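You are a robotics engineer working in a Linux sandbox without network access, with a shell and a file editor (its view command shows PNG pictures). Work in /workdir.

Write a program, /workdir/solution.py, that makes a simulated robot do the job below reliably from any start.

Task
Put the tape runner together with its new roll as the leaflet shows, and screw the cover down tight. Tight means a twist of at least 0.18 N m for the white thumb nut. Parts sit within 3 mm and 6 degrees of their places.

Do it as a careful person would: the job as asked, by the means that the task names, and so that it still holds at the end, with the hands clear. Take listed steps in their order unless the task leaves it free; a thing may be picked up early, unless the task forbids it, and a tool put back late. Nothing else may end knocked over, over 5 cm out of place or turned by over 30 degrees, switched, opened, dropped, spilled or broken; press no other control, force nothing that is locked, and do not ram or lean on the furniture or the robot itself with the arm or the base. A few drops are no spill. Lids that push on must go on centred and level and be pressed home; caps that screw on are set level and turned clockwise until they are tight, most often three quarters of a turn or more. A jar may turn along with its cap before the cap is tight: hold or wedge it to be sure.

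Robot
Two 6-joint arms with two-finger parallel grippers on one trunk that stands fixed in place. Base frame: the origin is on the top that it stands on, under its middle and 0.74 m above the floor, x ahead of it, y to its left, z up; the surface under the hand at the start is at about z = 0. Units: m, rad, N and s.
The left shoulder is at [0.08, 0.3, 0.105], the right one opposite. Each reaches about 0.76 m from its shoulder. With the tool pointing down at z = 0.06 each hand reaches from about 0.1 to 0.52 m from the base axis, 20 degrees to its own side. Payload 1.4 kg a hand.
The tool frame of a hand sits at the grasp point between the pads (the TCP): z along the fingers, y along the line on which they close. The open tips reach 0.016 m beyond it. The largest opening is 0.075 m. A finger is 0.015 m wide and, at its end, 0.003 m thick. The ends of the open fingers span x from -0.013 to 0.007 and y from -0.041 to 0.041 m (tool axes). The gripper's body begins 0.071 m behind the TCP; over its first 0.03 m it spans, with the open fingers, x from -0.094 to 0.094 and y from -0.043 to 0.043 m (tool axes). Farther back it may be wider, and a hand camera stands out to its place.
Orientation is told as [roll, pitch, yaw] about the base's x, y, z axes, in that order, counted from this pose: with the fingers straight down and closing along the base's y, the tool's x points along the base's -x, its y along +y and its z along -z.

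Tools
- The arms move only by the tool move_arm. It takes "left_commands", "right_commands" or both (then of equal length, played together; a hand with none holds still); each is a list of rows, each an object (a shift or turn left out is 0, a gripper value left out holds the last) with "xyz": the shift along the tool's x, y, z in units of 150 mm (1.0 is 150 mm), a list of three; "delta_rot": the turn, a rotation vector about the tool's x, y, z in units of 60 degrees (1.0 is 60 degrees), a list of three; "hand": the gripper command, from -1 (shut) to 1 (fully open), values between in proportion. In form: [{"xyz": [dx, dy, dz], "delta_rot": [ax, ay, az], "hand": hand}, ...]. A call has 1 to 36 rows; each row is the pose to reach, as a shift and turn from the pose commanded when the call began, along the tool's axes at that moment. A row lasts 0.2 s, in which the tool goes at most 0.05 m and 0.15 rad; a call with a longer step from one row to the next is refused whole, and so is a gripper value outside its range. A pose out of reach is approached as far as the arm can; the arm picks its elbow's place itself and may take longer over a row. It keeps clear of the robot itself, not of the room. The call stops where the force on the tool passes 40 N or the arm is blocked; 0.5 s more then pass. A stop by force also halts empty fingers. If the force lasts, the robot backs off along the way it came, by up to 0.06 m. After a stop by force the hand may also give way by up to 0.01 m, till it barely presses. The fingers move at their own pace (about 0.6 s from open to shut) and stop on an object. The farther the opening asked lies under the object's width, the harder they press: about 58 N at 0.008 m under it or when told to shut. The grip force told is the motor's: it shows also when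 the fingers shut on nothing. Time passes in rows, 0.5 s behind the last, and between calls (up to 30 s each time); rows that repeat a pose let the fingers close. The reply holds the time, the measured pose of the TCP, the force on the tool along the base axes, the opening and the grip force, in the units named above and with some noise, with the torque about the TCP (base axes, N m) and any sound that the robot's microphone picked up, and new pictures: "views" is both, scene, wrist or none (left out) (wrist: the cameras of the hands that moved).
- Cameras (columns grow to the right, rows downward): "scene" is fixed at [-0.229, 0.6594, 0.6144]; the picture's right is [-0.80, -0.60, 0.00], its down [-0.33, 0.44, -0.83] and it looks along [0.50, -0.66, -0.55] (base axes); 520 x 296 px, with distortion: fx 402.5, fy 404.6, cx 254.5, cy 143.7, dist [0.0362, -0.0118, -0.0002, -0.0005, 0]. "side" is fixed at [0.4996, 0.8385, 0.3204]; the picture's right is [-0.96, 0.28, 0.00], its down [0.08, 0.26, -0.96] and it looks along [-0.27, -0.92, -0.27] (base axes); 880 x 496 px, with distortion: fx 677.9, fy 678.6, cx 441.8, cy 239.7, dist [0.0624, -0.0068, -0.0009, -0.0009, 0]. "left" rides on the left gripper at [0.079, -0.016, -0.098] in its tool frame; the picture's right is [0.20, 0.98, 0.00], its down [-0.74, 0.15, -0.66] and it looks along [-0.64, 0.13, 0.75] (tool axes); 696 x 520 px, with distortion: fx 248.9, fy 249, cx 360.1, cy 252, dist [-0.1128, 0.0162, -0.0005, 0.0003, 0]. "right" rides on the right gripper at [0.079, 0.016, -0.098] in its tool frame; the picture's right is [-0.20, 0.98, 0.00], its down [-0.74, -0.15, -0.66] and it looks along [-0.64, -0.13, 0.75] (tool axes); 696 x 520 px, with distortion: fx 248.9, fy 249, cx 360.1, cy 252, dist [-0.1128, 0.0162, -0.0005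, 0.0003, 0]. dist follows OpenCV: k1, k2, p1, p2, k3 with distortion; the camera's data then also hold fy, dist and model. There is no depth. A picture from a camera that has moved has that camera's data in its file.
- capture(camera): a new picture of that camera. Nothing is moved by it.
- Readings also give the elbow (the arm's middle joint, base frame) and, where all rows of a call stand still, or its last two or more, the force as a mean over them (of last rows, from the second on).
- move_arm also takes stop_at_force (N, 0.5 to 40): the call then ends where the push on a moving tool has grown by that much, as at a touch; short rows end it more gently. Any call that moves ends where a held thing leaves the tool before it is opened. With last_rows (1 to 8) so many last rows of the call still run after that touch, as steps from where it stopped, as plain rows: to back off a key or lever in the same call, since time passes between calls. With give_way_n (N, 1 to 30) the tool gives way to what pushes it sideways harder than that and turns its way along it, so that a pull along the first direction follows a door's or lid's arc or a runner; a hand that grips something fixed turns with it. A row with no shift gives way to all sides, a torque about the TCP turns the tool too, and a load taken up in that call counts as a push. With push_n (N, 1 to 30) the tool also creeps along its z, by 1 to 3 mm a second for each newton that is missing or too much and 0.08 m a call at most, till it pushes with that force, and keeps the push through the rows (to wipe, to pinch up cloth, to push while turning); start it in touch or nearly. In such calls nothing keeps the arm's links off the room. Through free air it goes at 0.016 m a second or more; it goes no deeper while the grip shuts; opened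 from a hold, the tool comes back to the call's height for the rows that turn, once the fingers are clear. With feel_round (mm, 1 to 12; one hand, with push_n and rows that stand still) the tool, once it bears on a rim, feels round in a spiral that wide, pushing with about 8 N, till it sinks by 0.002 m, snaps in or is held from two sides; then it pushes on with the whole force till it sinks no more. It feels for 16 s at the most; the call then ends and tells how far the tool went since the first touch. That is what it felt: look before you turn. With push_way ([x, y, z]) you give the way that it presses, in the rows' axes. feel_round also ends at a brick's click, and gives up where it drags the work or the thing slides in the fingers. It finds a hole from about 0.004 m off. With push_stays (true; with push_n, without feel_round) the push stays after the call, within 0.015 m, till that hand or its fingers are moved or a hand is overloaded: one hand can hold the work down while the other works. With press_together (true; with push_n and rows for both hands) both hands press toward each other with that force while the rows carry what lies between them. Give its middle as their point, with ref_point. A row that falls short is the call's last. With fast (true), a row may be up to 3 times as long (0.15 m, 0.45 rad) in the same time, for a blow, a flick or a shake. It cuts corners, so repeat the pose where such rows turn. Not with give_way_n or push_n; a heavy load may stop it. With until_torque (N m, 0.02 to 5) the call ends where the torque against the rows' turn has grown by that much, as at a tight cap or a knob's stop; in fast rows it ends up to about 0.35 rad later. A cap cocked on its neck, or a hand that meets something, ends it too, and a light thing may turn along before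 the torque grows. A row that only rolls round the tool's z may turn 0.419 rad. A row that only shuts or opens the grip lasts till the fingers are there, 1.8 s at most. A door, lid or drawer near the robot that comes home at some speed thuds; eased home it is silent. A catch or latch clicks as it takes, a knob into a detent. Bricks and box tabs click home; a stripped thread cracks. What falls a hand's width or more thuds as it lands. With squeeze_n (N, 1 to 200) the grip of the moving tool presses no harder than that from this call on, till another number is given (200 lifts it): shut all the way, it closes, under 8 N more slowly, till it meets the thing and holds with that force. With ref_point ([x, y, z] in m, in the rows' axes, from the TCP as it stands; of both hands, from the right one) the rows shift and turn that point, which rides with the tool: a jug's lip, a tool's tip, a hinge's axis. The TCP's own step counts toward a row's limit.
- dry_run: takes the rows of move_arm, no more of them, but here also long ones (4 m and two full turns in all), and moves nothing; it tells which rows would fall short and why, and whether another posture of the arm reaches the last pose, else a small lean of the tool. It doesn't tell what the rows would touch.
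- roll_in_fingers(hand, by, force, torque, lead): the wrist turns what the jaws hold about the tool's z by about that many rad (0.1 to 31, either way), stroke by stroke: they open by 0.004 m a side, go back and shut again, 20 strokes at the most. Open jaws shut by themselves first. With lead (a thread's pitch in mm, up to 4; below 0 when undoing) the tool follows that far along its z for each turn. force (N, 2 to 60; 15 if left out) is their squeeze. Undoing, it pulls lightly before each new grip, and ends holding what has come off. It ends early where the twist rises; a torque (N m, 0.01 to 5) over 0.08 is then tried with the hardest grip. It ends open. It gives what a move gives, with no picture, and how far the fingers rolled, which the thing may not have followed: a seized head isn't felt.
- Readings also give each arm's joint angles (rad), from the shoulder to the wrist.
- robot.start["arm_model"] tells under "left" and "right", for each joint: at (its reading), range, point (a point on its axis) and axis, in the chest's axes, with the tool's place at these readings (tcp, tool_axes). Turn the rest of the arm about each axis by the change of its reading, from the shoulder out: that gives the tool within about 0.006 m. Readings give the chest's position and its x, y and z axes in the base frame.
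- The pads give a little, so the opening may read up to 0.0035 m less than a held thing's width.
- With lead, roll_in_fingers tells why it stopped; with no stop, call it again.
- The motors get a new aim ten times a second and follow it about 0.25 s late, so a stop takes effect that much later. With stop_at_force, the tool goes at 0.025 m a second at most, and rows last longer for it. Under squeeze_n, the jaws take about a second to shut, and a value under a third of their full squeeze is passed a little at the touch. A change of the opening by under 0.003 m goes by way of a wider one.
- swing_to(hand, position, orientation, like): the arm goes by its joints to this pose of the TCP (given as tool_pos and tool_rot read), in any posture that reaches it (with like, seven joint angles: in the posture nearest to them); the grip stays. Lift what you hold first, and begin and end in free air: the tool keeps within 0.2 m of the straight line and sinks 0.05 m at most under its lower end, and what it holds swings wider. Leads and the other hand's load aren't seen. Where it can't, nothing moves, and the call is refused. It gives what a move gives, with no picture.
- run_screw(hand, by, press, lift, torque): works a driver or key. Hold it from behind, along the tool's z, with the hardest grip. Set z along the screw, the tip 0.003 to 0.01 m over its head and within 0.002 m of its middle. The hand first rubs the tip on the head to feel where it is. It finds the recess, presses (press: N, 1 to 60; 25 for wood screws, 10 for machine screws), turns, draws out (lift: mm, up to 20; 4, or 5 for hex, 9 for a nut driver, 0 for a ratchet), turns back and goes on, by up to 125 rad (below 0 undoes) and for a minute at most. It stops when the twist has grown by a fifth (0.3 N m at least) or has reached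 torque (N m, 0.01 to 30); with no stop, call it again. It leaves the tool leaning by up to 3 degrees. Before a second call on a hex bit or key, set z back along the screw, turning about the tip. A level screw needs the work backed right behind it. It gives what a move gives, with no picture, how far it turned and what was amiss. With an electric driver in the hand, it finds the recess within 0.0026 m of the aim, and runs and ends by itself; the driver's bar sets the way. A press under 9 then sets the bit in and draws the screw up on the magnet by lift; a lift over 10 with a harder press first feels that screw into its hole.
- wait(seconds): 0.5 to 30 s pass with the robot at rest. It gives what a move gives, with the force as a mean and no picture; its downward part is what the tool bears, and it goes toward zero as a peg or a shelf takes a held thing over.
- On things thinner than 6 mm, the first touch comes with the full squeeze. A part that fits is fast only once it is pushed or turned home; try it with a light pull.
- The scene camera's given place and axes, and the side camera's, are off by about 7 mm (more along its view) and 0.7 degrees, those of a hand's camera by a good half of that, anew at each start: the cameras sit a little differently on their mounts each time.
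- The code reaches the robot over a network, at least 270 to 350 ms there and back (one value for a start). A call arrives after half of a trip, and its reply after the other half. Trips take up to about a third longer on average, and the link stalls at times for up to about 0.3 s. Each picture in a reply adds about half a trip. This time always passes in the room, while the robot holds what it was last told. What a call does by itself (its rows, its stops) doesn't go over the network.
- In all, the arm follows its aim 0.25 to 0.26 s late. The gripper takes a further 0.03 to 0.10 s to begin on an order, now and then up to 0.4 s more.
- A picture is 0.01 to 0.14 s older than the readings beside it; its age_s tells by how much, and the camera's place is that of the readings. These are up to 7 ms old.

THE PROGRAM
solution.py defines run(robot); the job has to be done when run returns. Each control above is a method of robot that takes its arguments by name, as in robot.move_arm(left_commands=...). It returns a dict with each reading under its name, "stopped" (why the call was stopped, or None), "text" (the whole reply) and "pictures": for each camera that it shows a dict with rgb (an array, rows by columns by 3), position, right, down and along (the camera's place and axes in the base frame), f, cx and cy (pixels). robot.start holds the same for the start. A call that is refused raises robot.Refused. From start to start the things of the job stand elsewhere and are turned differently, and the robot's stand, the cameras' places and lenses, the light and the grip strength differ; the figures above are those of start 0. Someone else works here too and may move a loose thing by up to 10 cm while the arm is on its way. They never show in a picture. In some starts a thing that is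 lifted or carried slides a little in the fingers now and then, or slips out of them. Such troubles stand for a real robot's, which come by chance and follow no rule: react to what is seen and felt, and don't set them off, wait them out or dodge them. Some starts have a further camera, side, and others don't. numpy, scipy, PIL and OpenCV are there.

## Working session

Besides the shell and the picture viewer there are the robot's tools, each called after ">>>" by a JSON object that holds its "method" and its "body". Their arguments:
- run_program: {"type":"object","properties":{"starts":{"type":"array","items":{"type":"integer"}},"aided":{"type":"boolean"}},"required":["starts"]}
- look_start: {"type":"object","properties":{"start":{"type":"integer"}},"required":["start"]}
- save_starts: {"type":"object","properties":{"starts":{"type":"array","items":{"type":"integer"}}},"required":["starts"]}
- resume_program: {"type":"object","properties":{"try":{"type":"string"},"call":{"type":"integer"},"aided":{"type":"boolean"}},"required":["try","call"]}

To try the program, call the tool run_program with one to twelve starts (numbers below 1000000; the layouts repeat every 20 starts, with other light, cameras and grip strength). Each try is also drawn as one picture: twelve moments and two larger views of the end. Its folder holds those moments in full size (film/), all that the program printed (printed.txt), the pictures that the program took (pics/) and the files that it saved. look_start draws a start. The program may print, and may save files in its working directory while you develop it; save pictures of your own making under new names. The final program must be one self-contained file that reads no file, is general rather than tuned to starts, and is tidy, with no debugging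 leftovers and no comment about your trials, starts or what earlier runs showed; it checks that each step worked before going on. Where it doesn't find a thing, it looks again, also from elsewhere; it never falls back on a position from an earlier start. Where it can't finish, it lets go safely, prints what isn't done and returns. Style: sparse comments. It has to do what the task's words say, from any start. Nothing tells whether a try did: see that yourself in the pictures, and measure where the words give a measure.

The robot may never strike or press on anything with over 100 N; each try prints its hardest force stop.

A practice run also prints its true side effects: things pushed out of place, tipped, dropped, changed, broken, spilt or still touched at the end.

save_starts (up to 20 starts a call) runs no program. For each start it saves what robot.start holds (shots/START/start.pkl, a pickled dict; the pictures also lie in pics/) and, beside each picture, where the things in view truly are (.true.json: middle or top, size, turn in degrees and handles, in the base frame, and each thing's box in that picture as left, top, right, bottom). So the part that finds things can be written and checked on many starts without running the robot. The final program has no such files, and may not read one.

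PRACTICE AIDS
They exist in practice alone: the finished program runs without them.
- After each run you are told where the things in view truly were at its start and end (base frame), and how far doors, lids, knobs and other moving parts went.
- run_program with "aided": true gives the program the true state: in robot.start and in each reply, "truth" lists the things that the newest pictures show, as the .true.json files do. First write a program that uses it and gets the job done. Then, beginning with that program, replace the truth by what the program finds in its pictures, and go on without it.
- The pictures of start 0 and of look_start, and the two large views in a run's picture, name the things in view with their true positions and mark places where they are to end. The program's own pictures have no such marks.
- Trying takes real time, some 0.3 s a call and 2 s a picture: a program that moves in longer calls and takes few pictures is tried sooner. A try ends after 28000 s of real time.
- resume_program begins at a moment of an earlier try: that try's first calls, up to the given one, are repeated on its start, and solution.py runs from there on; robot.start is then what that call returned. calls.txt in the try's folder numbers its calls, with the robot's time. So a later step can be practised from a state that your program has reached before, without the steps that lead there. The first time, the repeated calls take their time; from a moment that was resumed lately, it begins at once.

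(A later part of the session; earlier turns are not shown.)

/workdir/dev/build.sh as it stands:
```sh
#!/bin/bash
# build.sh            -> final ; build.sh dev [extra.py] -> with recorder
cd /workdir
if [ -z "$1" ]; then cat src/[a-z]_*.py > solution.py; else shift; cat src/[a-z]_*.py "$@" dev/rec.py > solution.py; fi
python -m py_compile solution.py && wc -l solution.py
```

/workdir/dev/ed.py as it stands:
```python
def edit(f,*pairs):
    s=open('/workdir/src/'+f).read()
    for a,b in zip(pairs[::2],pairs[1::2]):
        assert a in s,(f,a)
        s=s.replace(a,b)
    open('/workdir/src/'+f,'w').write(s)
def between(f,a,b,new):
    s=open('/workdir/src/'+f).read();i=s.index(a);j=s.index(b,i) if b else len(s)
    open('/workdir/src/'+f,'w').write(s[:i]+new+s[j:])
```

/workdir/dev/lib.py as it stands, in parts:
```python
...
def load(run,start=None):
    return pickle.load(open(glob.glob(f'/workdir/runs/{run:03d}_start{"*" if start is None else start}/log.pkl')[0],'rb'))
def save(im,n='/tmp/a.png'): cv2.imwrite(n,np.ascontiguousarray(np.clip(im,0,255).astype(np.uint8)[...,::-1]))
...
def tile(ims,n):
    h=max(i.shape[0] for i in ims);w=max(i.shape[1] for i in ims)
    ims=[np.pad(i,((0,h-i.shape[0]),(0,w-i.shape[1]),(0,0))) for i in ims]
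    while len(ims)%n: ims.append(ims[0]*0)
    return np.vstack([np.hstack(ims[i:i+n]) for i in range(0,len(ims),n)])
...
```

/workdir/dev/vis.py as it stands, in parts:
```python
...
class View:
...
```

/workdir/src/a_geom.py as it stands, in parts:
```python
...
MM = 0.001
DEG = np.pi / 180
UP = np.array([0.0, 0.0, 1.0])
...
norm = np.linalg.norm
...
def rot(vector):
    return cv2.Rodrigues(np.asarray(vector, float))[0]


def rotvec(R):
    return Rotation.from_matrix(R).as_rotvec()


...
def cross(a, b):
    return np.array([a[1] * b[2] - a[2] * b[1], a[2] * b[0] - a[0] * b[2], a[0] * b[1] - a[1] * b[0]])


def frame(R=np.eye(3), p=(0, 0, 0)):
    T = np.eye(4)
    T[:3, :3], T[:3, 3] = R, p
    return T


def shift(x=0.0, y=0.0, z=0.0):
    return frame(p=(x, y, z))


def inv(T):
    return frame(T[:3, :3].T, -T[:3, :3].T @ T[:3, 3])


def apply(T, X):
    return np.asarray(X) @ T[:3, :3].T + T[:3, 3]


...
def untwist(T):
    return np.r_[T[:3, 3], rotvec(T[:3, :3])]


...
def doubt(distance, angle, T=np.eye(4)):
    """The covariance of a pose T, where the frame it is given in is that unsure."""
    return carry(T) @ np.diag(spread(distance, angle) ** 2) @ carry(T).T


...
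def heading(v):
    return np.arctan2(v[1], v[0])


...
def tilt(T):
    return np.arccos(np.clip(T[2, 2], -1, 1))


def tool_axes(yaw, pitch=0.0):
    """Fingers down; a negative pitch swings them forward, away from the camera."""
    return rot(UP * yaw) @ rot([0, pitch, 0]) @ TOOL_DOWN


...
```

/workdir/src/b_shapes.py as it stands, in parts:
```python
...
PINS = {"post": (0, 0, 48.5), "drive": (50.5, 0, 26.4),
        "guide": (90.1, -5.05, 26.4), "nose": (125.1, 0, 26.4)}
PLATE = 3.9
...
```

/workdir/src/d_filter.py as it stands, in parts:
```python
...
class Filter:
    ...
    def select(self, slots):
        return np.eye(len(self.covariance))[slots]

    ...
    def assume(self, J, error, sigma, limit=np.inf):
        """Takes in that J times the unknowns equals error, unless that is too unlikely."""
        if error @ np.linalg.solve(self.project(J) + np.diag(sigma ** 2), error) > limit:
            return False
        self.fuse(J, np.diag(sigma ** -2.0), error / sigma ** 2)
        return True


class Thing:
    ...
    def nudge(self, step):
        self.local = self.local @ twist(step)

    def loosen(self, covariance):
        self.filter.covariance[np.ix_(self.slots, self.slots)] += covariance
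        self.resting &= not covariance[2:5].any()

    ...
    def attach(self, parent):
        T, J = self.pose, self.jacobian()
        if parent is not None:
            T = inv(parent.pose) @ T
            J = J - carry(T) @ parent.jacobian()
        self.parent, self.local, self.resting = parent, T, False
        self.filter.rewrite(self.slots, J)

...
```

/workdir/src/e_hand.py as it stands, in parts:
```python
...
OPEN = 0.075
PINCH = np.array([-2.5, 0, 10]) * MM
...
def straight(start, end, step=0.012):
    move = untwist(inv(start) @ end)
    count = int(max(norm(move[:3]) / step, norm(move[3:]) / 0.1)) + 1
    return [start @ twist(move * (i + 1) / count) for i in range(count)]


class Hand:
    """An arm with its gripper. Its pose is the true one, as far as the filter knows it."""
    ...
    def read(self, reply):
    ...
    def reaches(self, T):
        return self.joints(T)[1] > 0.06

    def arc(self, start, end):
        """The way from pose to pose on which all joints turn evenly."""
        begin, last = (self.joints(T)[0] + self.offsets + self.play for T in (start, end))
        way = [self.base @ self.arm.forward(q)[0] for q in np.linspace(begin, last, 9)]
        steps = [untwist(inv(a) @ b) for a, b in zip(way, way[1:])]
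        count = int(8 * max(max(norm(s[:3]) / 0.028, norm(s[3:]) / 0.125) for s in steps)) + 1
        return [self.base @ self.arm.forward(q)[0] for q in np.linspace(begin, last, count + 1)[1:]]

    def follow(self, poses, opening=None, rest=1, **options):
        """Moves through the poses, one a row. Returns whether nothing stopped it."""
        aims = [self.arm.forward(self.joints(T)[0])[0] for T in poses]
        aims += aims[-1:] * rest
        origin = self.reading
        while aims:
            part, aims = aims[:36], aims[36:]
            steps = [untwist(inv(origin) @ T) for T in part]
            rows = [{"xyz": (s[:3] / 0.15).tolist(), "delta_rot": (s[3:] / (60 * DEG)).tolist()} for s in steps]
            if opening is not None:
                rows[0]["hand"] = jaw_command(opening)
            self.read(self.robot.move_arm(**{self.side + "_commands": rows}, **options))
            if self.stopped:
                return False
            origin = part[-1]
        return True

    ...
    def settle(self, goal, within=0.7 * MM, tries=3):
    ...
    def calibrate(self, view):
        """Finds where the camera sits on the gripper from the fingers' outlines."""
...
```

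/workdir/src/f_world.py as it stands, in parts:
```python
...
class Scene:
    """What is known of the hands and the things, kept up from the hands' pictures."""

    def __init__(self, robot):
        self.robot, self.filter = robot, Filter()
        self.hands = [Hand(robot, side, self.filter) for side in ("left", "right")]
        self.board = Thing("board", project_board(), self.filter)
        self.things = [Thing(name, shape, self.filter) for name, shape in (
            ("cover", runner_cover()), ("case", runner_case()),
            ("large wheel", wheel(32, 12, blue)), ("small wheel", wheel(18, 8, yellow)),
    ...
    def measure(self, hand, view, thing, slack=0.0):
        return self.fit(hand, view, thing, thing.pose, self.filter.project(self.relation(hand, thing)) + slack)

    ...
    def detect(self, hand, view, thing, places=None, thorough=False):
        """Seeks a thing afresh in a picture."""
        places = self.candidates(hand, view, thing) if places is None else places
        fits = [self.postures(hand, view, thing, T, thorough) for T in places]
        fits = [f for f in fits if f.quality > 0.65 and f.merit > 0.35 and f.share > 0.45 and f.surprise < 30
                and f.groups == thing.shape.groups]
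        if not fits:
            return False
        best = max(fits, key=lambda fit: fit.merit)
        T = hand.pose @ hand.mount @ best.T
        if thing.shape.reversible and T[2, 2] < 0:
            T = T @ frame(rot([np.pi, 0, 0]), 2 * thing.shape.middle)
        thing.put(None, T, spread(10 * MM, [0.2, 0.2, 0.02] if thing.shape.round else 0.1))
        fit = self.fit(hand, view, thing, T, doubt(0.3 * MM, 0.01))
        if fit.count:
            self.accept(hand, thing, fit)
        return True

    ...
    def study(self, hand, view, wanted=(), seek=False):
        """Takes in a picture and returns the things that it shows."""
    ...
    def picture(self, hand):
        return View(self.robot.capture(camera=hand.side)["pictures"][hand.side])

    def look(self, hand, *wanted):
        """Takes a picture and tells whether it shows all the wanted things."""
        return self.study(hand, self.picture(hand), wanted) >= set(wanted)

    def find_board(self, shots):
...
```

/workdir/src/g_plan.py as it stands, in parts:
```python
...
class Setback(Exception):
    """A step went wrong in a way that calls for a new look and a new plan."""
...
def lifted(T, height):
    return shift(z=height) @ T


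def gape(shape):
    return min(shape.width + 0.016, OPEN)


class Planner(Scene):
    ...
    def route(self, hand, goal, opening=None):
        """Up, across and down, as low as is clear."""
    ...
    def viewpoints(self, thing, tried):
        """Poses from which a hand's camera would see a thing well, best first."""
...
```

View /workdir/start0/pics/000_side.png

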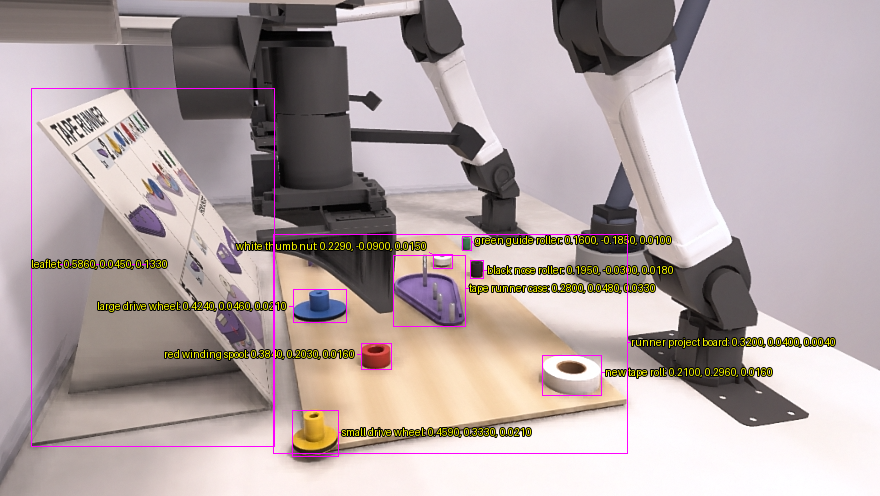

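View /workdir/start0/pics/000_left.png

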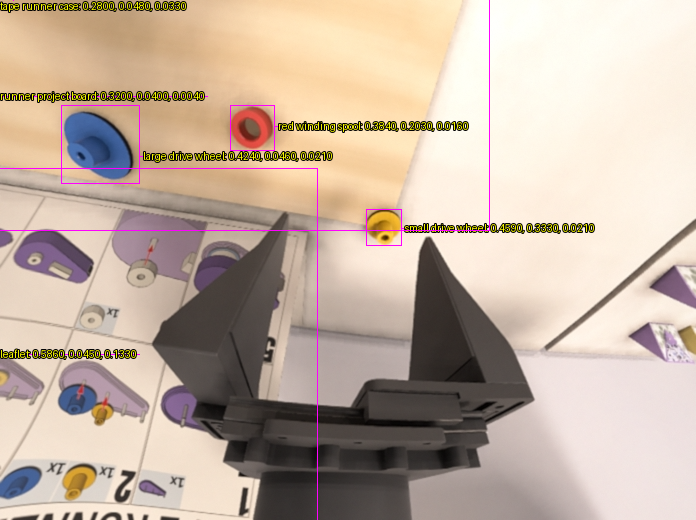

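```bash
cd /workdir; cat > src/h_skills.py <<'E'


# ---------------------------------------------------------------- handling

HOVER = 0.04


def distance(a, b):
    """How far apart two poses are, with a turn counted at an arm of 70 mm."""
    move = untwist(inv(a) @ b)
    return max(norm(move[:3]), 0.07 * norm(move[3:]))


class Handler(Planner):
    def other(self, hand):
        return self.hands[hand is self.hands[0]]

    def move(self, hand, poses, opening=None, **options):
        if not hand.follow(poses, opening, **options):
            raise Setback(f"the {hand.side} hand was stopped: {hand.stopped}")
        if hand.load and hand.opening < hand.load.shape.width - 4.5 * MM:
            raise Setback(f"the {hand.load.name} has slipped out")

    def glide(self, hand, goal, step=0.012, **options):
        self.move(hand, straight(hand.pose, goal, step), **options)

    def travel(self, hand, goal, opening=None, alone=True):
        if alone:
            self.park(self.other(hand))
        way = self.route(hand, goal, opening)
        if way is None:
            raise Setback(f"no clear way for the {hand.side} hand")
        self.move(hand, way, opening)

    def park(self, hand):
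        goal = frame(tool_axes(15 * DEG * hand.mirror), (0.2, 0.34 * hand.mirror, 0.14))
        if distance(hand.pose, goal) > 0.02:
            self.travel(hand, goal, alone=False)

    def lookout(self, hand, x, y, yaw, pitch):
        return frame(tool_axes(yaw * DEG * hand.mirror, pitch * DEG), (x, y * hand.mirror, 0.14))

    def survey(self):
        """Finds the board and the things, from high enough to touch nothing."""
        shots = []
        for hand in self.hands:
            start = View(self.robot.start["pictures"][hand.side])
            hand.calibrate(start)
            for pose in ((0.29, 0.1, -45, -5), (0.2, 0.34, 15, 0)):
                self.move(hand, hand.arc(hand.pose, self.lookout(hand, *pose)), rest=2)
                shots.append((hand, hand.reply, self.picture(hand)))
            shots.insert(-1, (hand, self.robot.start, start))
        self.find_board(shots)
        for hand, reply, view in shots:
            hand.read(reply)
            self.study(hand, view, seek=True)

    def examine(self, hand, thing, view=None):
        """Looks at a loose thing closely, with an open mind on how it leans."""
        view = view or self.picture(hand)
        seen = thing in self.study(hand, view, [thing])
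        if seen and thing.shape.round and not thing.resting:
            self.detect(hand, view, thing, [shift(*thing.middle - thing.shape.middle)], thorough=True)
        return seen

    def locate(self, thing, view_anew=False):
        """Looks for a thing where it was last, and then all over the table."""
        tried = []
        while thing.place is not None and len(tried) < 3 and (view_anew or not thing.known):
            views = self.viewpoints(thing, tried)
            if not views:
                break
            _, hand, pose, way = views[0]
            tried.append(way)
            self.travel(hand, pose)
            view_anew = not self.examine(hand, thing)
        thing.known &= not view_anew
        for pose, hand in product(LOOKOUTS, self.hands):
            if not thing.known and not hand.load:
                self.travel(hand, self.lookout(hand, *pose), OPEN)
                self.study(hand, self.picture(hand), seek=True)
        if not thing.known:
            raise Setback(f"the {thing.name} is not to be found")

    def approach(self, thing, plan):
        """Brings a hand over a thing by a plan, made anew if the thing lies otherwise than thought."""
        for _ in range(4):
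            self.locate(thing)
            _, hand, G, target = plan()
            if hand is None:
                return None
            expected = thing.pose
            self.travel(hand, expected @ G @ shift(z=-HOVER), gape(thing.shape))
            if not self.examine(hand, thing):
                self.locate(thing, view_anew=True)
            elif distance(expected @ G, thing.pose @ G) < 8 * MM:
                return hand, G, target
        raise Setback(f"the {thing.name} is not where it seemed")

    def pick(self, hand, thing, G):
        for back in (0.018, 0):
            self.glide(hand, thing.pose @ G @ shift(z=-back))
            expected = thing.pose
            if not self.look(hand, thing) or distance(expected @ G, thing.pose @ G) > 6 * MM:
                raise Setback(f"the {thing.name} is not between the fingers")
        hand.settle(thing.pose @ G, 1.2 * MM, 2)
        hand.grip(0)
        if abs(hand.opening - thing.shape.width + MM) > 3.5 * MM:
            raise Setback(f"the {thing.name} is not gripped squarely")
        self.hold(hand, thing)

    def hold(self, hand, thing):
        """Takes in that the pads have centred and squared what they hold."""
        thing.attach(hand)
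        hand.load = thing
        thing.loosen(doubt([0.6 * MM, 3 * MM, 0.4 * MM], [0.06, 0.015, 0.06], shift(*-PINCH) @ thing.local))
        across, grip = thing.local[1, :3], thing.shape.grip
        axes = np.eye(3)[::2] if thing is self.cover else [UP]
        J = np.array([np.r_[across, cross(grip, across)]] + [np.r_[0, 0, 0, cross(a, across)] for a in axes])
        error = -np.r_[apply(thing.local, grip)[1], np.dot(axes, across)]
        self.filter.assume(J @ self.filter.select(thing.slots), error, np.r_[0.25 * MM, [0.01] * len(axes)])

    def holding(self, hand, T):
        """The hand's pose at which its load is at T."""
        return T @ inv(hand.load.local)

    def release(self, hand, parent=None):
        thing = hand.load
        thing.attach(parent)
        hand.load = None
        hand.grip(min(thing.shape.width + 0.01, OPEN))

    def withdraw(self, hand, length=HOVER):
        for part in (1, 0.75, 0.5, 0.25):
            if hand.reaches(hand.pose @ shift(z=-length * part)):
                return self.glide(hand, hand.pose @ shift(z=-length * part))

    def put_down(self, hand, thing, T):
        self.travel(hand, self.holding(hand, lifted(T, 0.014)))
        self.look(hand, thing)
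        self.glide(hand, self.holding(hand, lifted(T, -0.5 * MM)), 0.004, rest=2)
        self.release(hand)
        thing.loosen(doubt(2 * MM, 0.04))
        self.withdraw(hand)
        if not self.examine(hand, thing):
            self.locate(thing, view_anew=True)
E
cat > src/i_job.py <<'E'


# ---------------------------------------------------------------- the job

# In the leaflet's order: the pin that a part goes on, the height of its seat, and
# the heights of its foot at which it meets something that guides it (mm).
SEATS = {"small wheel": ("drive", PLATE, [26.4]), "large wheel": ("post", PLATE, [48.5]),
         "spool": ("drive", PLATE + 4, [28.9]), "tape roll": ("post", PLATE + 4, [48.5, 28.9]),
         "guide roller": ("guide", PLATE, [26.4]), "nose roller": ("nose", PLATE, [26.4]),
         "cover": ("post", PLATE, [28.9, 20.5, 9]), "thumb nut": ("post", PLATE + 31, [48.5])}


class Assembler(Handler):
    def __init__(self, robot):
        super().__init__(robot)
        self.parts = [next(t for t in self.things if t.name == name) for name in SEATS]

    def seat(self, thing):
        pin, height, _ = SEATS[thing.name]
        return shift(*np.array([*PINS[pin][:2], height]) * MM)

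    def mouths(self, thing):
        """How far over its seat a part meets its guides."""
        return (np.array(SEATS[thing.name][2]) - SEATS[thing.name][1]) * MM

    def misfit(self, thing):
        """Where a part is, seen from its seat, leaving out the spin of a round one."""
        T = inv(self.case.pose @ self.seat(thing)) @ thing.pose
        return frame(between(UP, T[:3, 2]), T[:3, 3]) if thing.shape.round else T

    def over_seat(self, hand, thing, height):
        return self.holding(hand, self.case.pose @ self.seat(thing) @ shift(z=height)
                            @ inv(self.misfit(thing)) @ inv(self.case.pose @ self.seat(thing)) @ thing.pose)

    def line_up(self, hand, thing, height):
        for tries in range(6):
            if not self.look(hand, thing, self.case):
                raise Setback(f"the {thing.name} and the case are not both in sight")
            error = untwist(shift(z=-height) @ self.misfit(thing))
            if norm(error[:2]) < (0.5 + 0.1 * tries) * MM and abs(error[2]) < 2 * MM and norm(error[3:]) < 1.2 * DEG:
                return
            self.glide(hand, self.over_seat(hand, thing, height), 0.004, rest=2)

    def lower(self, hand, thing, height):
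        self.glide(hand, self.over_seat(hand, thing, height), 0.002, rest=2)
        return self.misfit(thing)[2, 3] < height + 2 * MM

    def thread(self, hand, thing):
        mouths = self.mouths(thing)
        for mouth in mouths:
            for _ in range(4):
                self.line_up(hand, thing, mouth + 3 * MM)
                if self.lower(hand, thing, max(mouth - 5 * MM, 0)):
                    break
                self.glide(hand, self.over_seat(hand, thing, mouth + 4 * MM), 0.004)
            else:
                raise Setback(f"the {thing.name} does not go on")
        self.look(hand, thing, self.case)
        self.lower(hand, thing, 0)

    def fit_part(self, thing):
        rise = self.mouths(thing)[0] + 0.012
        plan = self.approach(thing, lambda: self.transfer(thing, [(0, self.case.pose @ self.seat(thing))], rise))
        if plan is None:
            raise Setback(f"no way to bring the {thing.name} to its seat")
        hand, G, target = plan
        self.pick(hand, thing, G)
        self.travel(hand, self.holding(hand, lifted(target, rise)))
        self.thread(hand, thing)
        self.release(hand, self.case)
        thing.loosen(doubt([0.7 * MM, 0.7 * MM, 3 * MM], [0.03, 0.03, 0.01]))
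        self.withdraw(hand)
        self.look(hand, thing, self.case)
E
python - <<'E'
import sys; sys.path.insert(0,'/workdir/dev')
from ed import *
edit('h_skills.py','HOVER = 0.04\n','HOVER = 0.04\nLOOKOUTS = [(0.38, 0.27, 0, -5), (0.25, 0.42, 25, -5), (0.29, 0.1, -45, -5), (0.2, 0.29, -10, 0)]\n',
 'thing.place is not None and','thing.local[:3, 3].any() and')
edit('f_world.py','''        if thing.shape.reversible and T[2, 2] < 0:
            T = T @ frame(rot([np.pi, 0, 0]), 2 * thing.shape.middle)
''','''        if thing.shape.reversible and T[:3, 2] @ (UP + 0.3 * thing.pose[:3, 2]) < 0:
            T = T @ frame(rot([np.pi, 0, 0]), 2 * thing.shape.middle)
        if thing.shape.round:
            T[:3, :3] = between(thing.pose[:3, 2], T[:3, 2]) @ thing.pose[:3, :3]
''')
E
cat > dev/rec.py <<'E'


# ---- dev recorder
import pickle as _pickle, traceback as _tb, time as _time, sys as _sys
np.set_printoptions(precision=1,suppress=True,linewidth=200)
def _dump(sc):
    names={id(x):x.name for x in sc.things+[sc.board]};names.update({id(h):h.side for h in sc.hands});names[id(None)]=None
    return dict(cov=sc.filter.covariance.astype(np.float64).copy(),
        hands=[dict(offsets=h.offsets,play=h.play,base=h.base,q=h.q,mount=h.mount,load=names[id(h.load)],reply={k:v for k,v in h.reply.items() if k not in('pictures','truth','text')}) for h in sc.hands],
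        things=[dict(parent=names[id(t.parent)],local=t.local,known=t.known,resting=t.resting) for t in sc.things+[sc.board]],
        extra={k:v for k,v in vars(sc).items() if isinstance(v,(bool,int,float,np.ndarray))})
def _restore(sc,d):
    by={x.name:x for x in sc.things+[sc.board]};by.update({h.side:h for h in sc.hands});by[None]=None
    for h,s in zip(sc.hands,d['hands']):
        h.read(s['reply']);h.offsets,h.play,h.base,h.q,h.mount,h.load=s['offsets'],s['play'],s['base'],s['q'],s['mount'],by[s['load']];h.nudge(np.zeros(18))
    for t,s in zip(sc.things+[sc.board],d['things']):
        t.parent,t.local,t.known,t.resting=by[s['parent']],s['local'],s['known'],s['resting']
    sc.filter.covariance=d['cov'].copy();vars(sc).update(d['extra'])
class _Rec:
    def __init__(s, robot):
        s._r=robot; s.start=robot.start; s.Refused=robot.Refused; s.log=[('start',{},s._strip(robot.start))]; s.n=0; s.states={}; s.sc=None
    def _strip(s, r):
        r=dict(r)
        if r.get('pictures'):
            r['pictures']={k:{**p,'rgb':cv2.imencode('.jpg',p['rgb'][...,::-1],[cv2.IMWRITE_JPEG_QUALITY,98,cv2.IMWRITE_JPEG_SAMPLING_FACTOR,cv2.IMWRITE_JPEG_SAMPLING_FACTOR_444])[1].tobytes(),'bgr':1} for k,p in r['pictures'].items() if k in('left','right')}
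        return r
    def __getattr__(s, name):
        if name.startswith('_'): raise AttributeError(name)
        f=getattr(s._r,name)
        def call(**kw):
            r=f(**kw); s.n+=1; s.log.append((name,kw,s._strip(r)))
            if name=='capture' and s.sc: s.states[s.n]=_dump(s.sc)
            elif name!='move_arm' and name!='capture': print('   ',s.n,name,kw,r['text'][:300].replace('\n',' '))
            return r
        return call
def _fmt(a):
    if isinstance(a,Thing): return a.name
    if isinstance(a,Hand): return a.side
    if isinstance(a,float): return '%.4f'%a
    if isinstance(a,np.ndarray) and a.shape==(4,4): return str((a[:3,3]*1000).round())
    if isinstance(a,(bool,int,str)) or a is None: return str(a)
    if isinstance(a,tuple): return '('+','.join(map(_fmt,a))+')'
    return '.'
def _trace(cls,name,state=False):
    if not hasattr(cls,name): return
    f=getattr(cls,name)
    def g(self,*a,**k):
        REC.sc=self
        if state: REC.states[('at',REC.n)]=_dump(self)
        print(f'#{REC.n} {name}',*map(_fmt,a));return f(self,*a,**k)
    setattr(cls,name,g)
def _install():
    for n in 'survey approach pick put_down release line_up hold set_case clear_away relay recover unblock'.split(): _trace(Assembler,n)
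    for n in 'fit_part tighten step'.split(): _trace(Assembler,n,True)
    follow,accept,track,detect,transfer,grip=Hand.follow,Scene.accept,Scene.track,Scene.detect,Planner.transfer,Hand.grip
    def _follow(h,poses,*a,**k):
        r=follow(h,poses,*a,**k);e=poses[-1][:3,3]-h.pose[:3,3]
        m=''
        if h.load and h.load.name in SEATS and norm(REC.sc.misfit(h.load)[:2,3])<.02: x=untwist(REC.sc.misfit(h.load));m=f'misfit {x[:3]*1000} {x[3:]/DEG}'
        print(f'   {REC.n} mv {h.side[0]} n{len(poses)} at {(h.pose[:3,3]*1000).round()} short {e*1000} {rotvec(poses[-1][:3,:3]@h.pose[:3,:3].T)/DEG} F{h.force} w{h.opening*1000:.1f} {h.stopped or ""} {m}');return r
    def _grip(h,*a,**k):
        grip(h,*a,**k);print(f'   {REC.n} grip {a} -> {h.opening*1000:.1f} F{h.force} {h.stopped or ""}')
    def _accept(s,h,t,fit):
        s._last=fit;accept(s,h,t,fit)
    def _track(s,h,v,t,wanted):
        b=inv(h.pose)@t.pose;s._last=None;r=track(s,h,v,t,wanted)
        if wanted:
            f=s._last or s.measure(h,v,t);a=inv(h.pose)@t.pose;m=''
            if t.name in SEATS and s.case.known and norm(s.misfit(t)[:2,3])<.02: x=untwist(s.misfit(t));m=f'misfit {x[:3]*1000} {x[3:]/DEG}'
            print(f'   {REC.n} see {t.name} {r} q{f.quality:.2f} sc{f.score:.2f} sh{f.share:.2f} su{f.surprise:.0f} d{(a[:3,3]-b[:3,3])*1000} {rotvec(a[:3,:3]@b[:3,:3].T)/DEG} tilt{tilt(t.pose)/DEG:.1f}{"r"*t.resting} {m}')
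        return r
    def _detect(s,h,v,t,*a,**k):
        r=detect(s,h,v,t,*a,**k)
        if r: print(f'   {REC.n} detect {t.name} {(t.middle*1000).round()} tilt{tilt(t.pose)/DEG:.1f}{"r"*t.resting}')
        return r
    def _transfer(s,t,*a,**k):
        t0=_time.process_time();r=transfer(s,t,*a,**k)
        if r[1]:
            P,Q=t.pose@r[2],r[3]@r[2]
            print(f'   plan {t.name} cost{r[0]:.1f} {r[1].side} pitch {np.arcsin(P[2,0])/DEG:.0f}->{np.arcsin(Q[2,0])/DEG:.0f} yaw {heading(-P[:2,0])/DEG:.0f}->{heading(-Q[:2,0])/DEG:.0f} to {_fmt(r[3])} {_time.process_time()-t0:.1f}s')
        else: print('   plan',t.name,'none')
        return r
    Hand.follow,Scene.accept,Scene.track,Scene.detect,Planner.transfer,Hand.grip=_follow,_accept,_track,_detect,_transfer,_grip
def _pic(p):
    if not isinstance(p['rgb'],bytes): return p
    im=cv2.imdecode(np.frombuffer(p['rgb'],np.uint8),1);return {**p,'rgb':im[...,::-1].copy() if p.get('bgr') else im}
def resumed(robot,folder,call):
    log=_pickle.load(open(f'/workdir/runs/{folder}/log.pkl','rb'));states=_pickle.load(open(f'/workdir/runs/{folder}/states.pkl','rb'))
    now=robot.start;st=dict(log[0][2]);st['pictures']={k:_pic(p) for k,p in st['pictures'].items()}
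    robot.start=st;robot.log=log[:1]+[None]*call;robot.n=call
    sc=Assembler(robot)
    for h in sc.hands: h.lens=View(st['pictures'][h.side])
    _restore(sc,states[('at',call)] if ('at',call) in states else states[call]);robot.sc=sc
    return sc
class _Tee:
    def __init__(s): s.lines=[]
    def write(s,x): s.lines.append(x)
    def flush(s): pass
_run=run
def run(robot):
    global REC
    REC=rec=_Rec(robot); t=_time.process_time();_install();out=_sys.stdout;_sys.stdout=tee=_Tee()
    try: _run(rec)
    except Exception: _tb.print_exc(file=_sys.stdout)
    _sys.stdout=out;text=''.join(tee.lines);open('trace.txt','w').write(text)
    print('\n'.join(l[:160] for l in text.split('\n') if l and l[0] not in '# ')[-900:])
    print('calls',rec.n,'pics',sum(1 for l in rec.log if l and l[0]=='capture'),'cpu',round(_time.process_time()-t))
    _pickle.dump(rec.log,open('log.pkl','wb'));_pickle.dump(rec.states,open('states.pkl','wb'))
E
cat > dev/x6.py <<'E'
def run(robot):
    sc=Assembler(robot);sc.survey()
    for p in sc.parts[:2]: sc.fit_part(p)
E
sed -i "s|^def pic(p).*|def pic(p):\n    if not isinstance(p['rgb'],bytes): return p\n    im=cv2.imdecode(np.frombuffer(p['rgb'],np.uint8),1);return {**p,'rgb':im[...,::-1].copy() if p.get('bgr') else im}|" dev/lib.py
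dev/build.sh dev dev/x6.py
```

```text
1686 solution.py
```

>>> {"method": "run_program", "body": {"starts": [0], "aided": true}}

```text
start 0: the program ran to its end; ended at 26 s after 9 calls; force stops 0; side effects: none; picture: runs/008_start0/film.png
truly, at the start (base frame, m): tape runner case middle [0.28, 0.048, 0.033], turned -90.0 degrees; large drive wheel middle [0.424, 0.046, 0.021], turned -133.0 degrees; small drive wheel middle [0.459, 0.333, 0.021], turned -79.0 degrees; new tape roll middle [0.21, 0.296, 0.016], turned 146.0 degrees; red winding spool middle [0.384, 0.203, 0.016], turned -56.0 degrees; black nose roller middle [0.195, -0.03, 0.018], turned 76.0 degrees; green guide roller middle [0.16, -0.185, 0.01], turned -94.0 degrees; tape runner cover middle [0.366, -0.196, 0.031], turned -122.0 degrees; white thumb nut middle [0.229, -0.09, 0.015], turned 99.0 degrees; runner project board middle [0.32, 0.04, 0.004], turned -90.0 degrees; leaflet middle [0.586, 0.045, 0.133], turned -90.0 degrees
truly, at the end (base frame, m): tape runner case middle [0.28, 0.048, 0.033], turned -90.0 degrees; large drive wheel middle [0.424, 0.046, 0.021], turned -133.0 degrees; small drive wheel middle [0.459, 0.333, 0.021], turned -79.0 degrees; new tape roll middle [0.21, 0.296, 0.016], turned 146.0 degrees; red winding spool middle [0.384, 0.203, 0.016], turned -56.0 degrees; black nose roller middle [0.195, -0.03, 0.018], turned 76.0 degrees; green guide roller middle [0.16, -0.185, 0.01], turned -94.0 degrees; tape runner cover middle [0.366, -0.196, 0.031], turned -122.0 degrees; white thumb nut middle [0.229, -0.09, 0.015], turned 99.0 degrees; runner project board middle [0.32, 0.04, 0.004], turned -90.0 degrees; leaflet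 middle [0.586, 0.045, 0.133], turned -90.0 degrees
Traceback (most recent call last):
<run_path>.Setback: the left hand was stopped: stopped in row 7 (left hand): the arm was blocked (forearm on something outside); the commanded pose is now the m
calls 9 pics 4 cpu 9
```

```bash
cd /workdir; cat runs/008_start0/trace.txt; cat runs/008_start0/calls.txt; ls runs/008_start0 runs/008_start0/film
```

```text
#0 survey
   1 mv l n9 at [290. 100. 140.] short [ 0.2  0.1 -0.1] [ 0.  -0.1 -0.1] F[-2.1  1.3 -0.6] w75.0  
   3 mv l n12 at [199. 341. 140.] short [ 0.6 -1.2  0.2] [-0.4  0.4  0.4] F[1.1 0.7 0.3] w75.0  
   5 mv r n7 at [ 288. -100.  141.] short [ 1.7 -0.2 -0.6] [ 0.1 -0.5  0.5] F[1.6 0.7 1.5] w75.2  
   7 mv r n12 at [ 205. -341.  138.] short [-5.3  1.   2.1] [ 0.   0.6 -1.1] F[ 1.6 -0.7  1.8] w75.2  
   8 detect case [281.  49.  32.] tilt0.0r
   8 detect large wheel [426.  47.  20.] tilt0.0r
   8 detect small wheel [461. 338.  19.] tilt1.8
   8 detect spool [385. 205.  15.] tilt0.0r
   8 detect guide roller [ 163. -186.   10.] tilt0.0r
   8 detect nose roller [196. -32.  18.] tilt0.0r
   8 detect thumb nut [231. -92.  15.] tilt0.0r
   8 detect tape roll [209. 296.  16.] tilt0.0r
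   8 detect cover [ 366. -196.   30.] tilt0.2
#8 fit_part small wheel
#8 approach small wheel .
   plan small wheel cost0.7 left pitch -0->-0 yaw 30->-45 to [280.  55.  12.] 0.3s
   9 mv l n11 at [302. 346. 146.] short [155.4 -13.5 -71.1] [ 1.1 -1.3  9.1] F[1.7 0.6 1. ] w31.7 stopped in row 7 (left hand): the arm was blocked (forearm on something outside); the commanded pose is now the measured one 
Traceback (most recent call last):
  File "solution.py", line 1681, in run
    try: _run(rec)
         ~~~~^^^^^
  File "solution.py", line 1578, in run
    for p in sc.parts[:2]: sc.fit_part(p)
                           ~~~~~~~~~~~^^^
  File "solution.py", line 1628, in g
    print(f'#{REC.n} {name}',*map(_fmt,a));return f(self,*a,**k)
                                                  ~^^^^^^^^^^^^^
  File "solution.py", line 1565, in fit_part
    plan = self.approach(thing, lambda: self.transfer(thing, [(0, self.case.pose @ self.seat(thing))], rise))
  File "solution.py", line 1628, in g
    print(f'#{REC.n} {name}',*map(_fmt,a));return f(self,*a,**k)
                                                  ~^^^^^^^^^^^^^
  File "solution.py", line 1449, in approach
    self.travel(hand, expected @ G @ shift(z=-HOVER), gape(thing.shape))
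    ~~~~~~~~~~~^^^^^^^^^^^^^^^^^^^^^^^^^^^^^^^^^^^^^^^^^^^^^^^^^^^^^^^^^
  File "solution.py", line 1389, in travel
    self.move(hand, way, opening)
    ~~~~~~~~~^^^^^^^^^^^^^^^^^^^^
  File "solution.py", line 1376, in move
    raise Setback(f"the {hand.side} hand was stopped: {hand.stopped}")
<run_path>.Setback: the left hand was stopped: stopped in row 7 (left hand): the arm was blocked (forearm on something outside); the commanded pose is now the measured one
1 3.1 s move_arm
2 3.4 s capture
3 7.2 s move_arm
4 7.5 s capture
5 10.3 s move_arm
6 10.6 s capture
7 14.4 s move_arm
8 14.8 s capture
9 25.5 s move_arm
runs/008_start0:
calls.txt
film
film.png
log.pkl
pics
printed.txt
solution.py
states.pkl
trace.txt

runs/008_start0/film:
00_0s.png
01_0s.png
02_7s.png
03_7s.png
04_7s.png
05_14s.png
06_14s.png
07_25s.png
08_25s.png
09_25s.png
10_26s.png
11_26s.png
```

View /workdir/runs/008_start0/film.png

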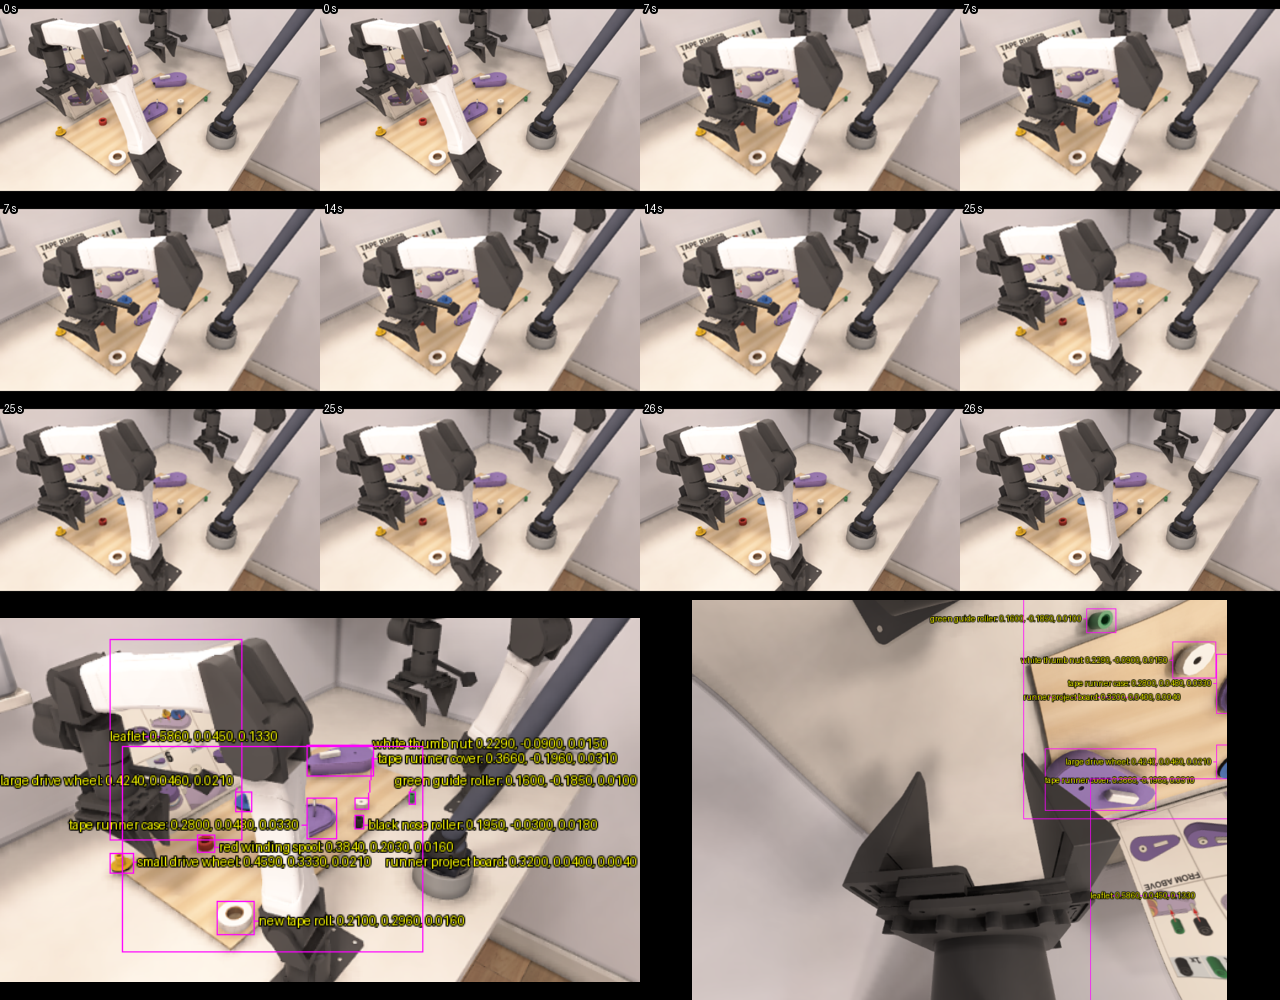

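```bash
cd /workdir/dev; python - <<'E'
from lib import *
np.set_printoptions(precision=3,suppress=True,linewidth=200)
l=load(8)
for r in l[9][1]['left_commands']: print(np.array(r['xyz'])*150,np.array(r['delta_rot'])*60,r.get('hand'))
print(l[9][2]['text'][:1500]); print(l[7][2]['text'][:900])
E
```

```text
[-23.469  -3.424  -4.283] [-0.051 -0.013 -1.418] -0.1466666666666666
[-47.398  -7.572  -6.429] [-0.102 -0.029 -2.835] None
[-71.575 -12.421  -6.404] [-0.151 -0.048 -4.253] None
[-95.786 -17.975  -4.19 ] [-0.2   -0.069 -5.67 ] None
[-119.817  -24.226    0.211] [-0.248 -0.093 -7.088] None
[-143.454  -31.155    6.781] [-0.295 -0.12  -8.506] None
[-166.489  -38.73    15.48 ] [-0.34  -0.15  -9.923] None
[-188.718  -46.909   26.256] [ -0.384  -0.182 -11.341] None
[-209.944  -55.638   39.035] [ -0.427  -0.217 -12.759] None
[-229.98   -64.854   53.729] [ -0.468  -0.255 -14.176] None
[-248.651  -74.485   70.233] [ -0.507  -0.295 -15.594] None
[-248.651  -74.485   70.233] [ -0.507  -0.295 -15.594] None
t: 25.5
left_tool_pos: [0.3038, 0.3471, 0.1437]
left_tool_rot: [0.007, 0.014, 0.367]
left_wrist_force: [1.7, 0.6, 1.0]
left_torque: [-0.02, 0.02, 0.01]
left_grip_width: 0.0317
left_gripper_force: 0.1
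left_joint angles: [-0.215, 0.091, 0.0, 1.66, 1.407, 1.574, 0.152]
left_elbow: [0.1004, 0.3116, 0.3706]
right_tool_pos: [0.2053, -0.3409, 0.1377]
right_tool_rot: [0.002, -0.011, -0.242]
right_wrist_force: [0.4, -0.3, 0.0]
right_torque: [0.01, -0.02, -0.01]
right_grip_width: 0.0752
right_gripper_force: 0.1
right_joint angles: [-0.269, -0.304, 0.0, 2.03, 1.405, 1.567, -0.028]
right_elbow: [0.0026, -0.284, 0.3558]
left joints allow a turn about the tool's z of: [2.269, -1.92]
the left forearm leant on something, up to 52 N
chest position: [0.0, -0.0, 0.1048]
chest axes: [[1.0, 0.0, 0.0], [0.0, 1.0, 0.0], [0.0, 0.0, 1.0]]
stops so far: 1
stopped in row 7 (left hand): the arm was blocked (forearm on something outside); the commanded pose is now the measured one
t: 14.4
left_tool_pos: [0.1992, 0.3412, 0.1397]
left_tool_rot: [0.004, -0.009, 0.255]
left_wrist_force: [1.8, 0.9, -0.1]
left_mean force: [0.59, 0.31, 0.41]
left_torque: [0.04, 0.0, -0.03]
left_grip_width: 0.075
left_gripper_force: 0.0
left_joint angles: [-0.278, -0.323, 0.0, 2.035, 1.422, 1.574, -0.023]
left_elbow: [-0.0002, 0.2833, 0.3572]
right_tool_pos: [0.2053, -0.341, 0.1379]
right_tool_rot: [0.002, -0.011, -0.242]
right_wrist_force: [1.6, -0.7, 1.8]
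right_mean force: [0.9, -0.6, 1.03]
right_torque: [-0.03, -0.03, 0.02]
right_grip_width: 0.0752
right_gripper_force: 0.1
right_joint angles: [-0.271, -0.302, 0.0, 2.028, 1.407, 1.567, -0.026]
right_elbow: [0.0026, -0.284, 0.3558]
right joints allow a turn about the tool's z of: [2.269, -2.269]
chest position: [0.0, -0.0, 0.1048]
chest axes: [[1.0, 0.0, 0.0], [0.0, 1.0, 0.0], [0.0, 0.0, 1.0]]
```

View /workdir/start0/pics/000_scene.png

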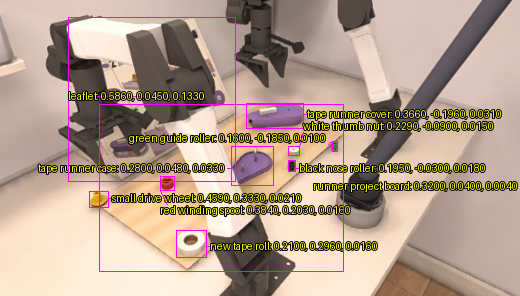

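```bash
cd /workdir/dev; python - <<'E'
from lib import *
import glob
ims=[]
for s in range(20):
    f=f'/workdir/shots/{s}/pics/000_side.png'
    if os.path.exists(f):
        im=cv2.imread(f)[...,::-1];im=cv2.resize(im,(533,300),interpolation=cv2.INTER_AREA).copy();cv2.putText(im,str(s),(4,290),0,.7,(255,0,0),2);ims.append(im)
print(len(ims));save(tile(ims[:12],3))
ims=[]
for s in range(20):
    im=cv2.imread(f'/workdir/shots/{s}/pics/000_scene.png')[...,::-1];im=cv2.resize(im,(400,228),interpolation=cv2.INTER_AREA).copy();cv2.putText(im,str(s),(4,220),0,.7,(255,0,0),2);ims.append(im)
save(tile(ims,4),'/tmp/b.png')
E
```

```text
20
```

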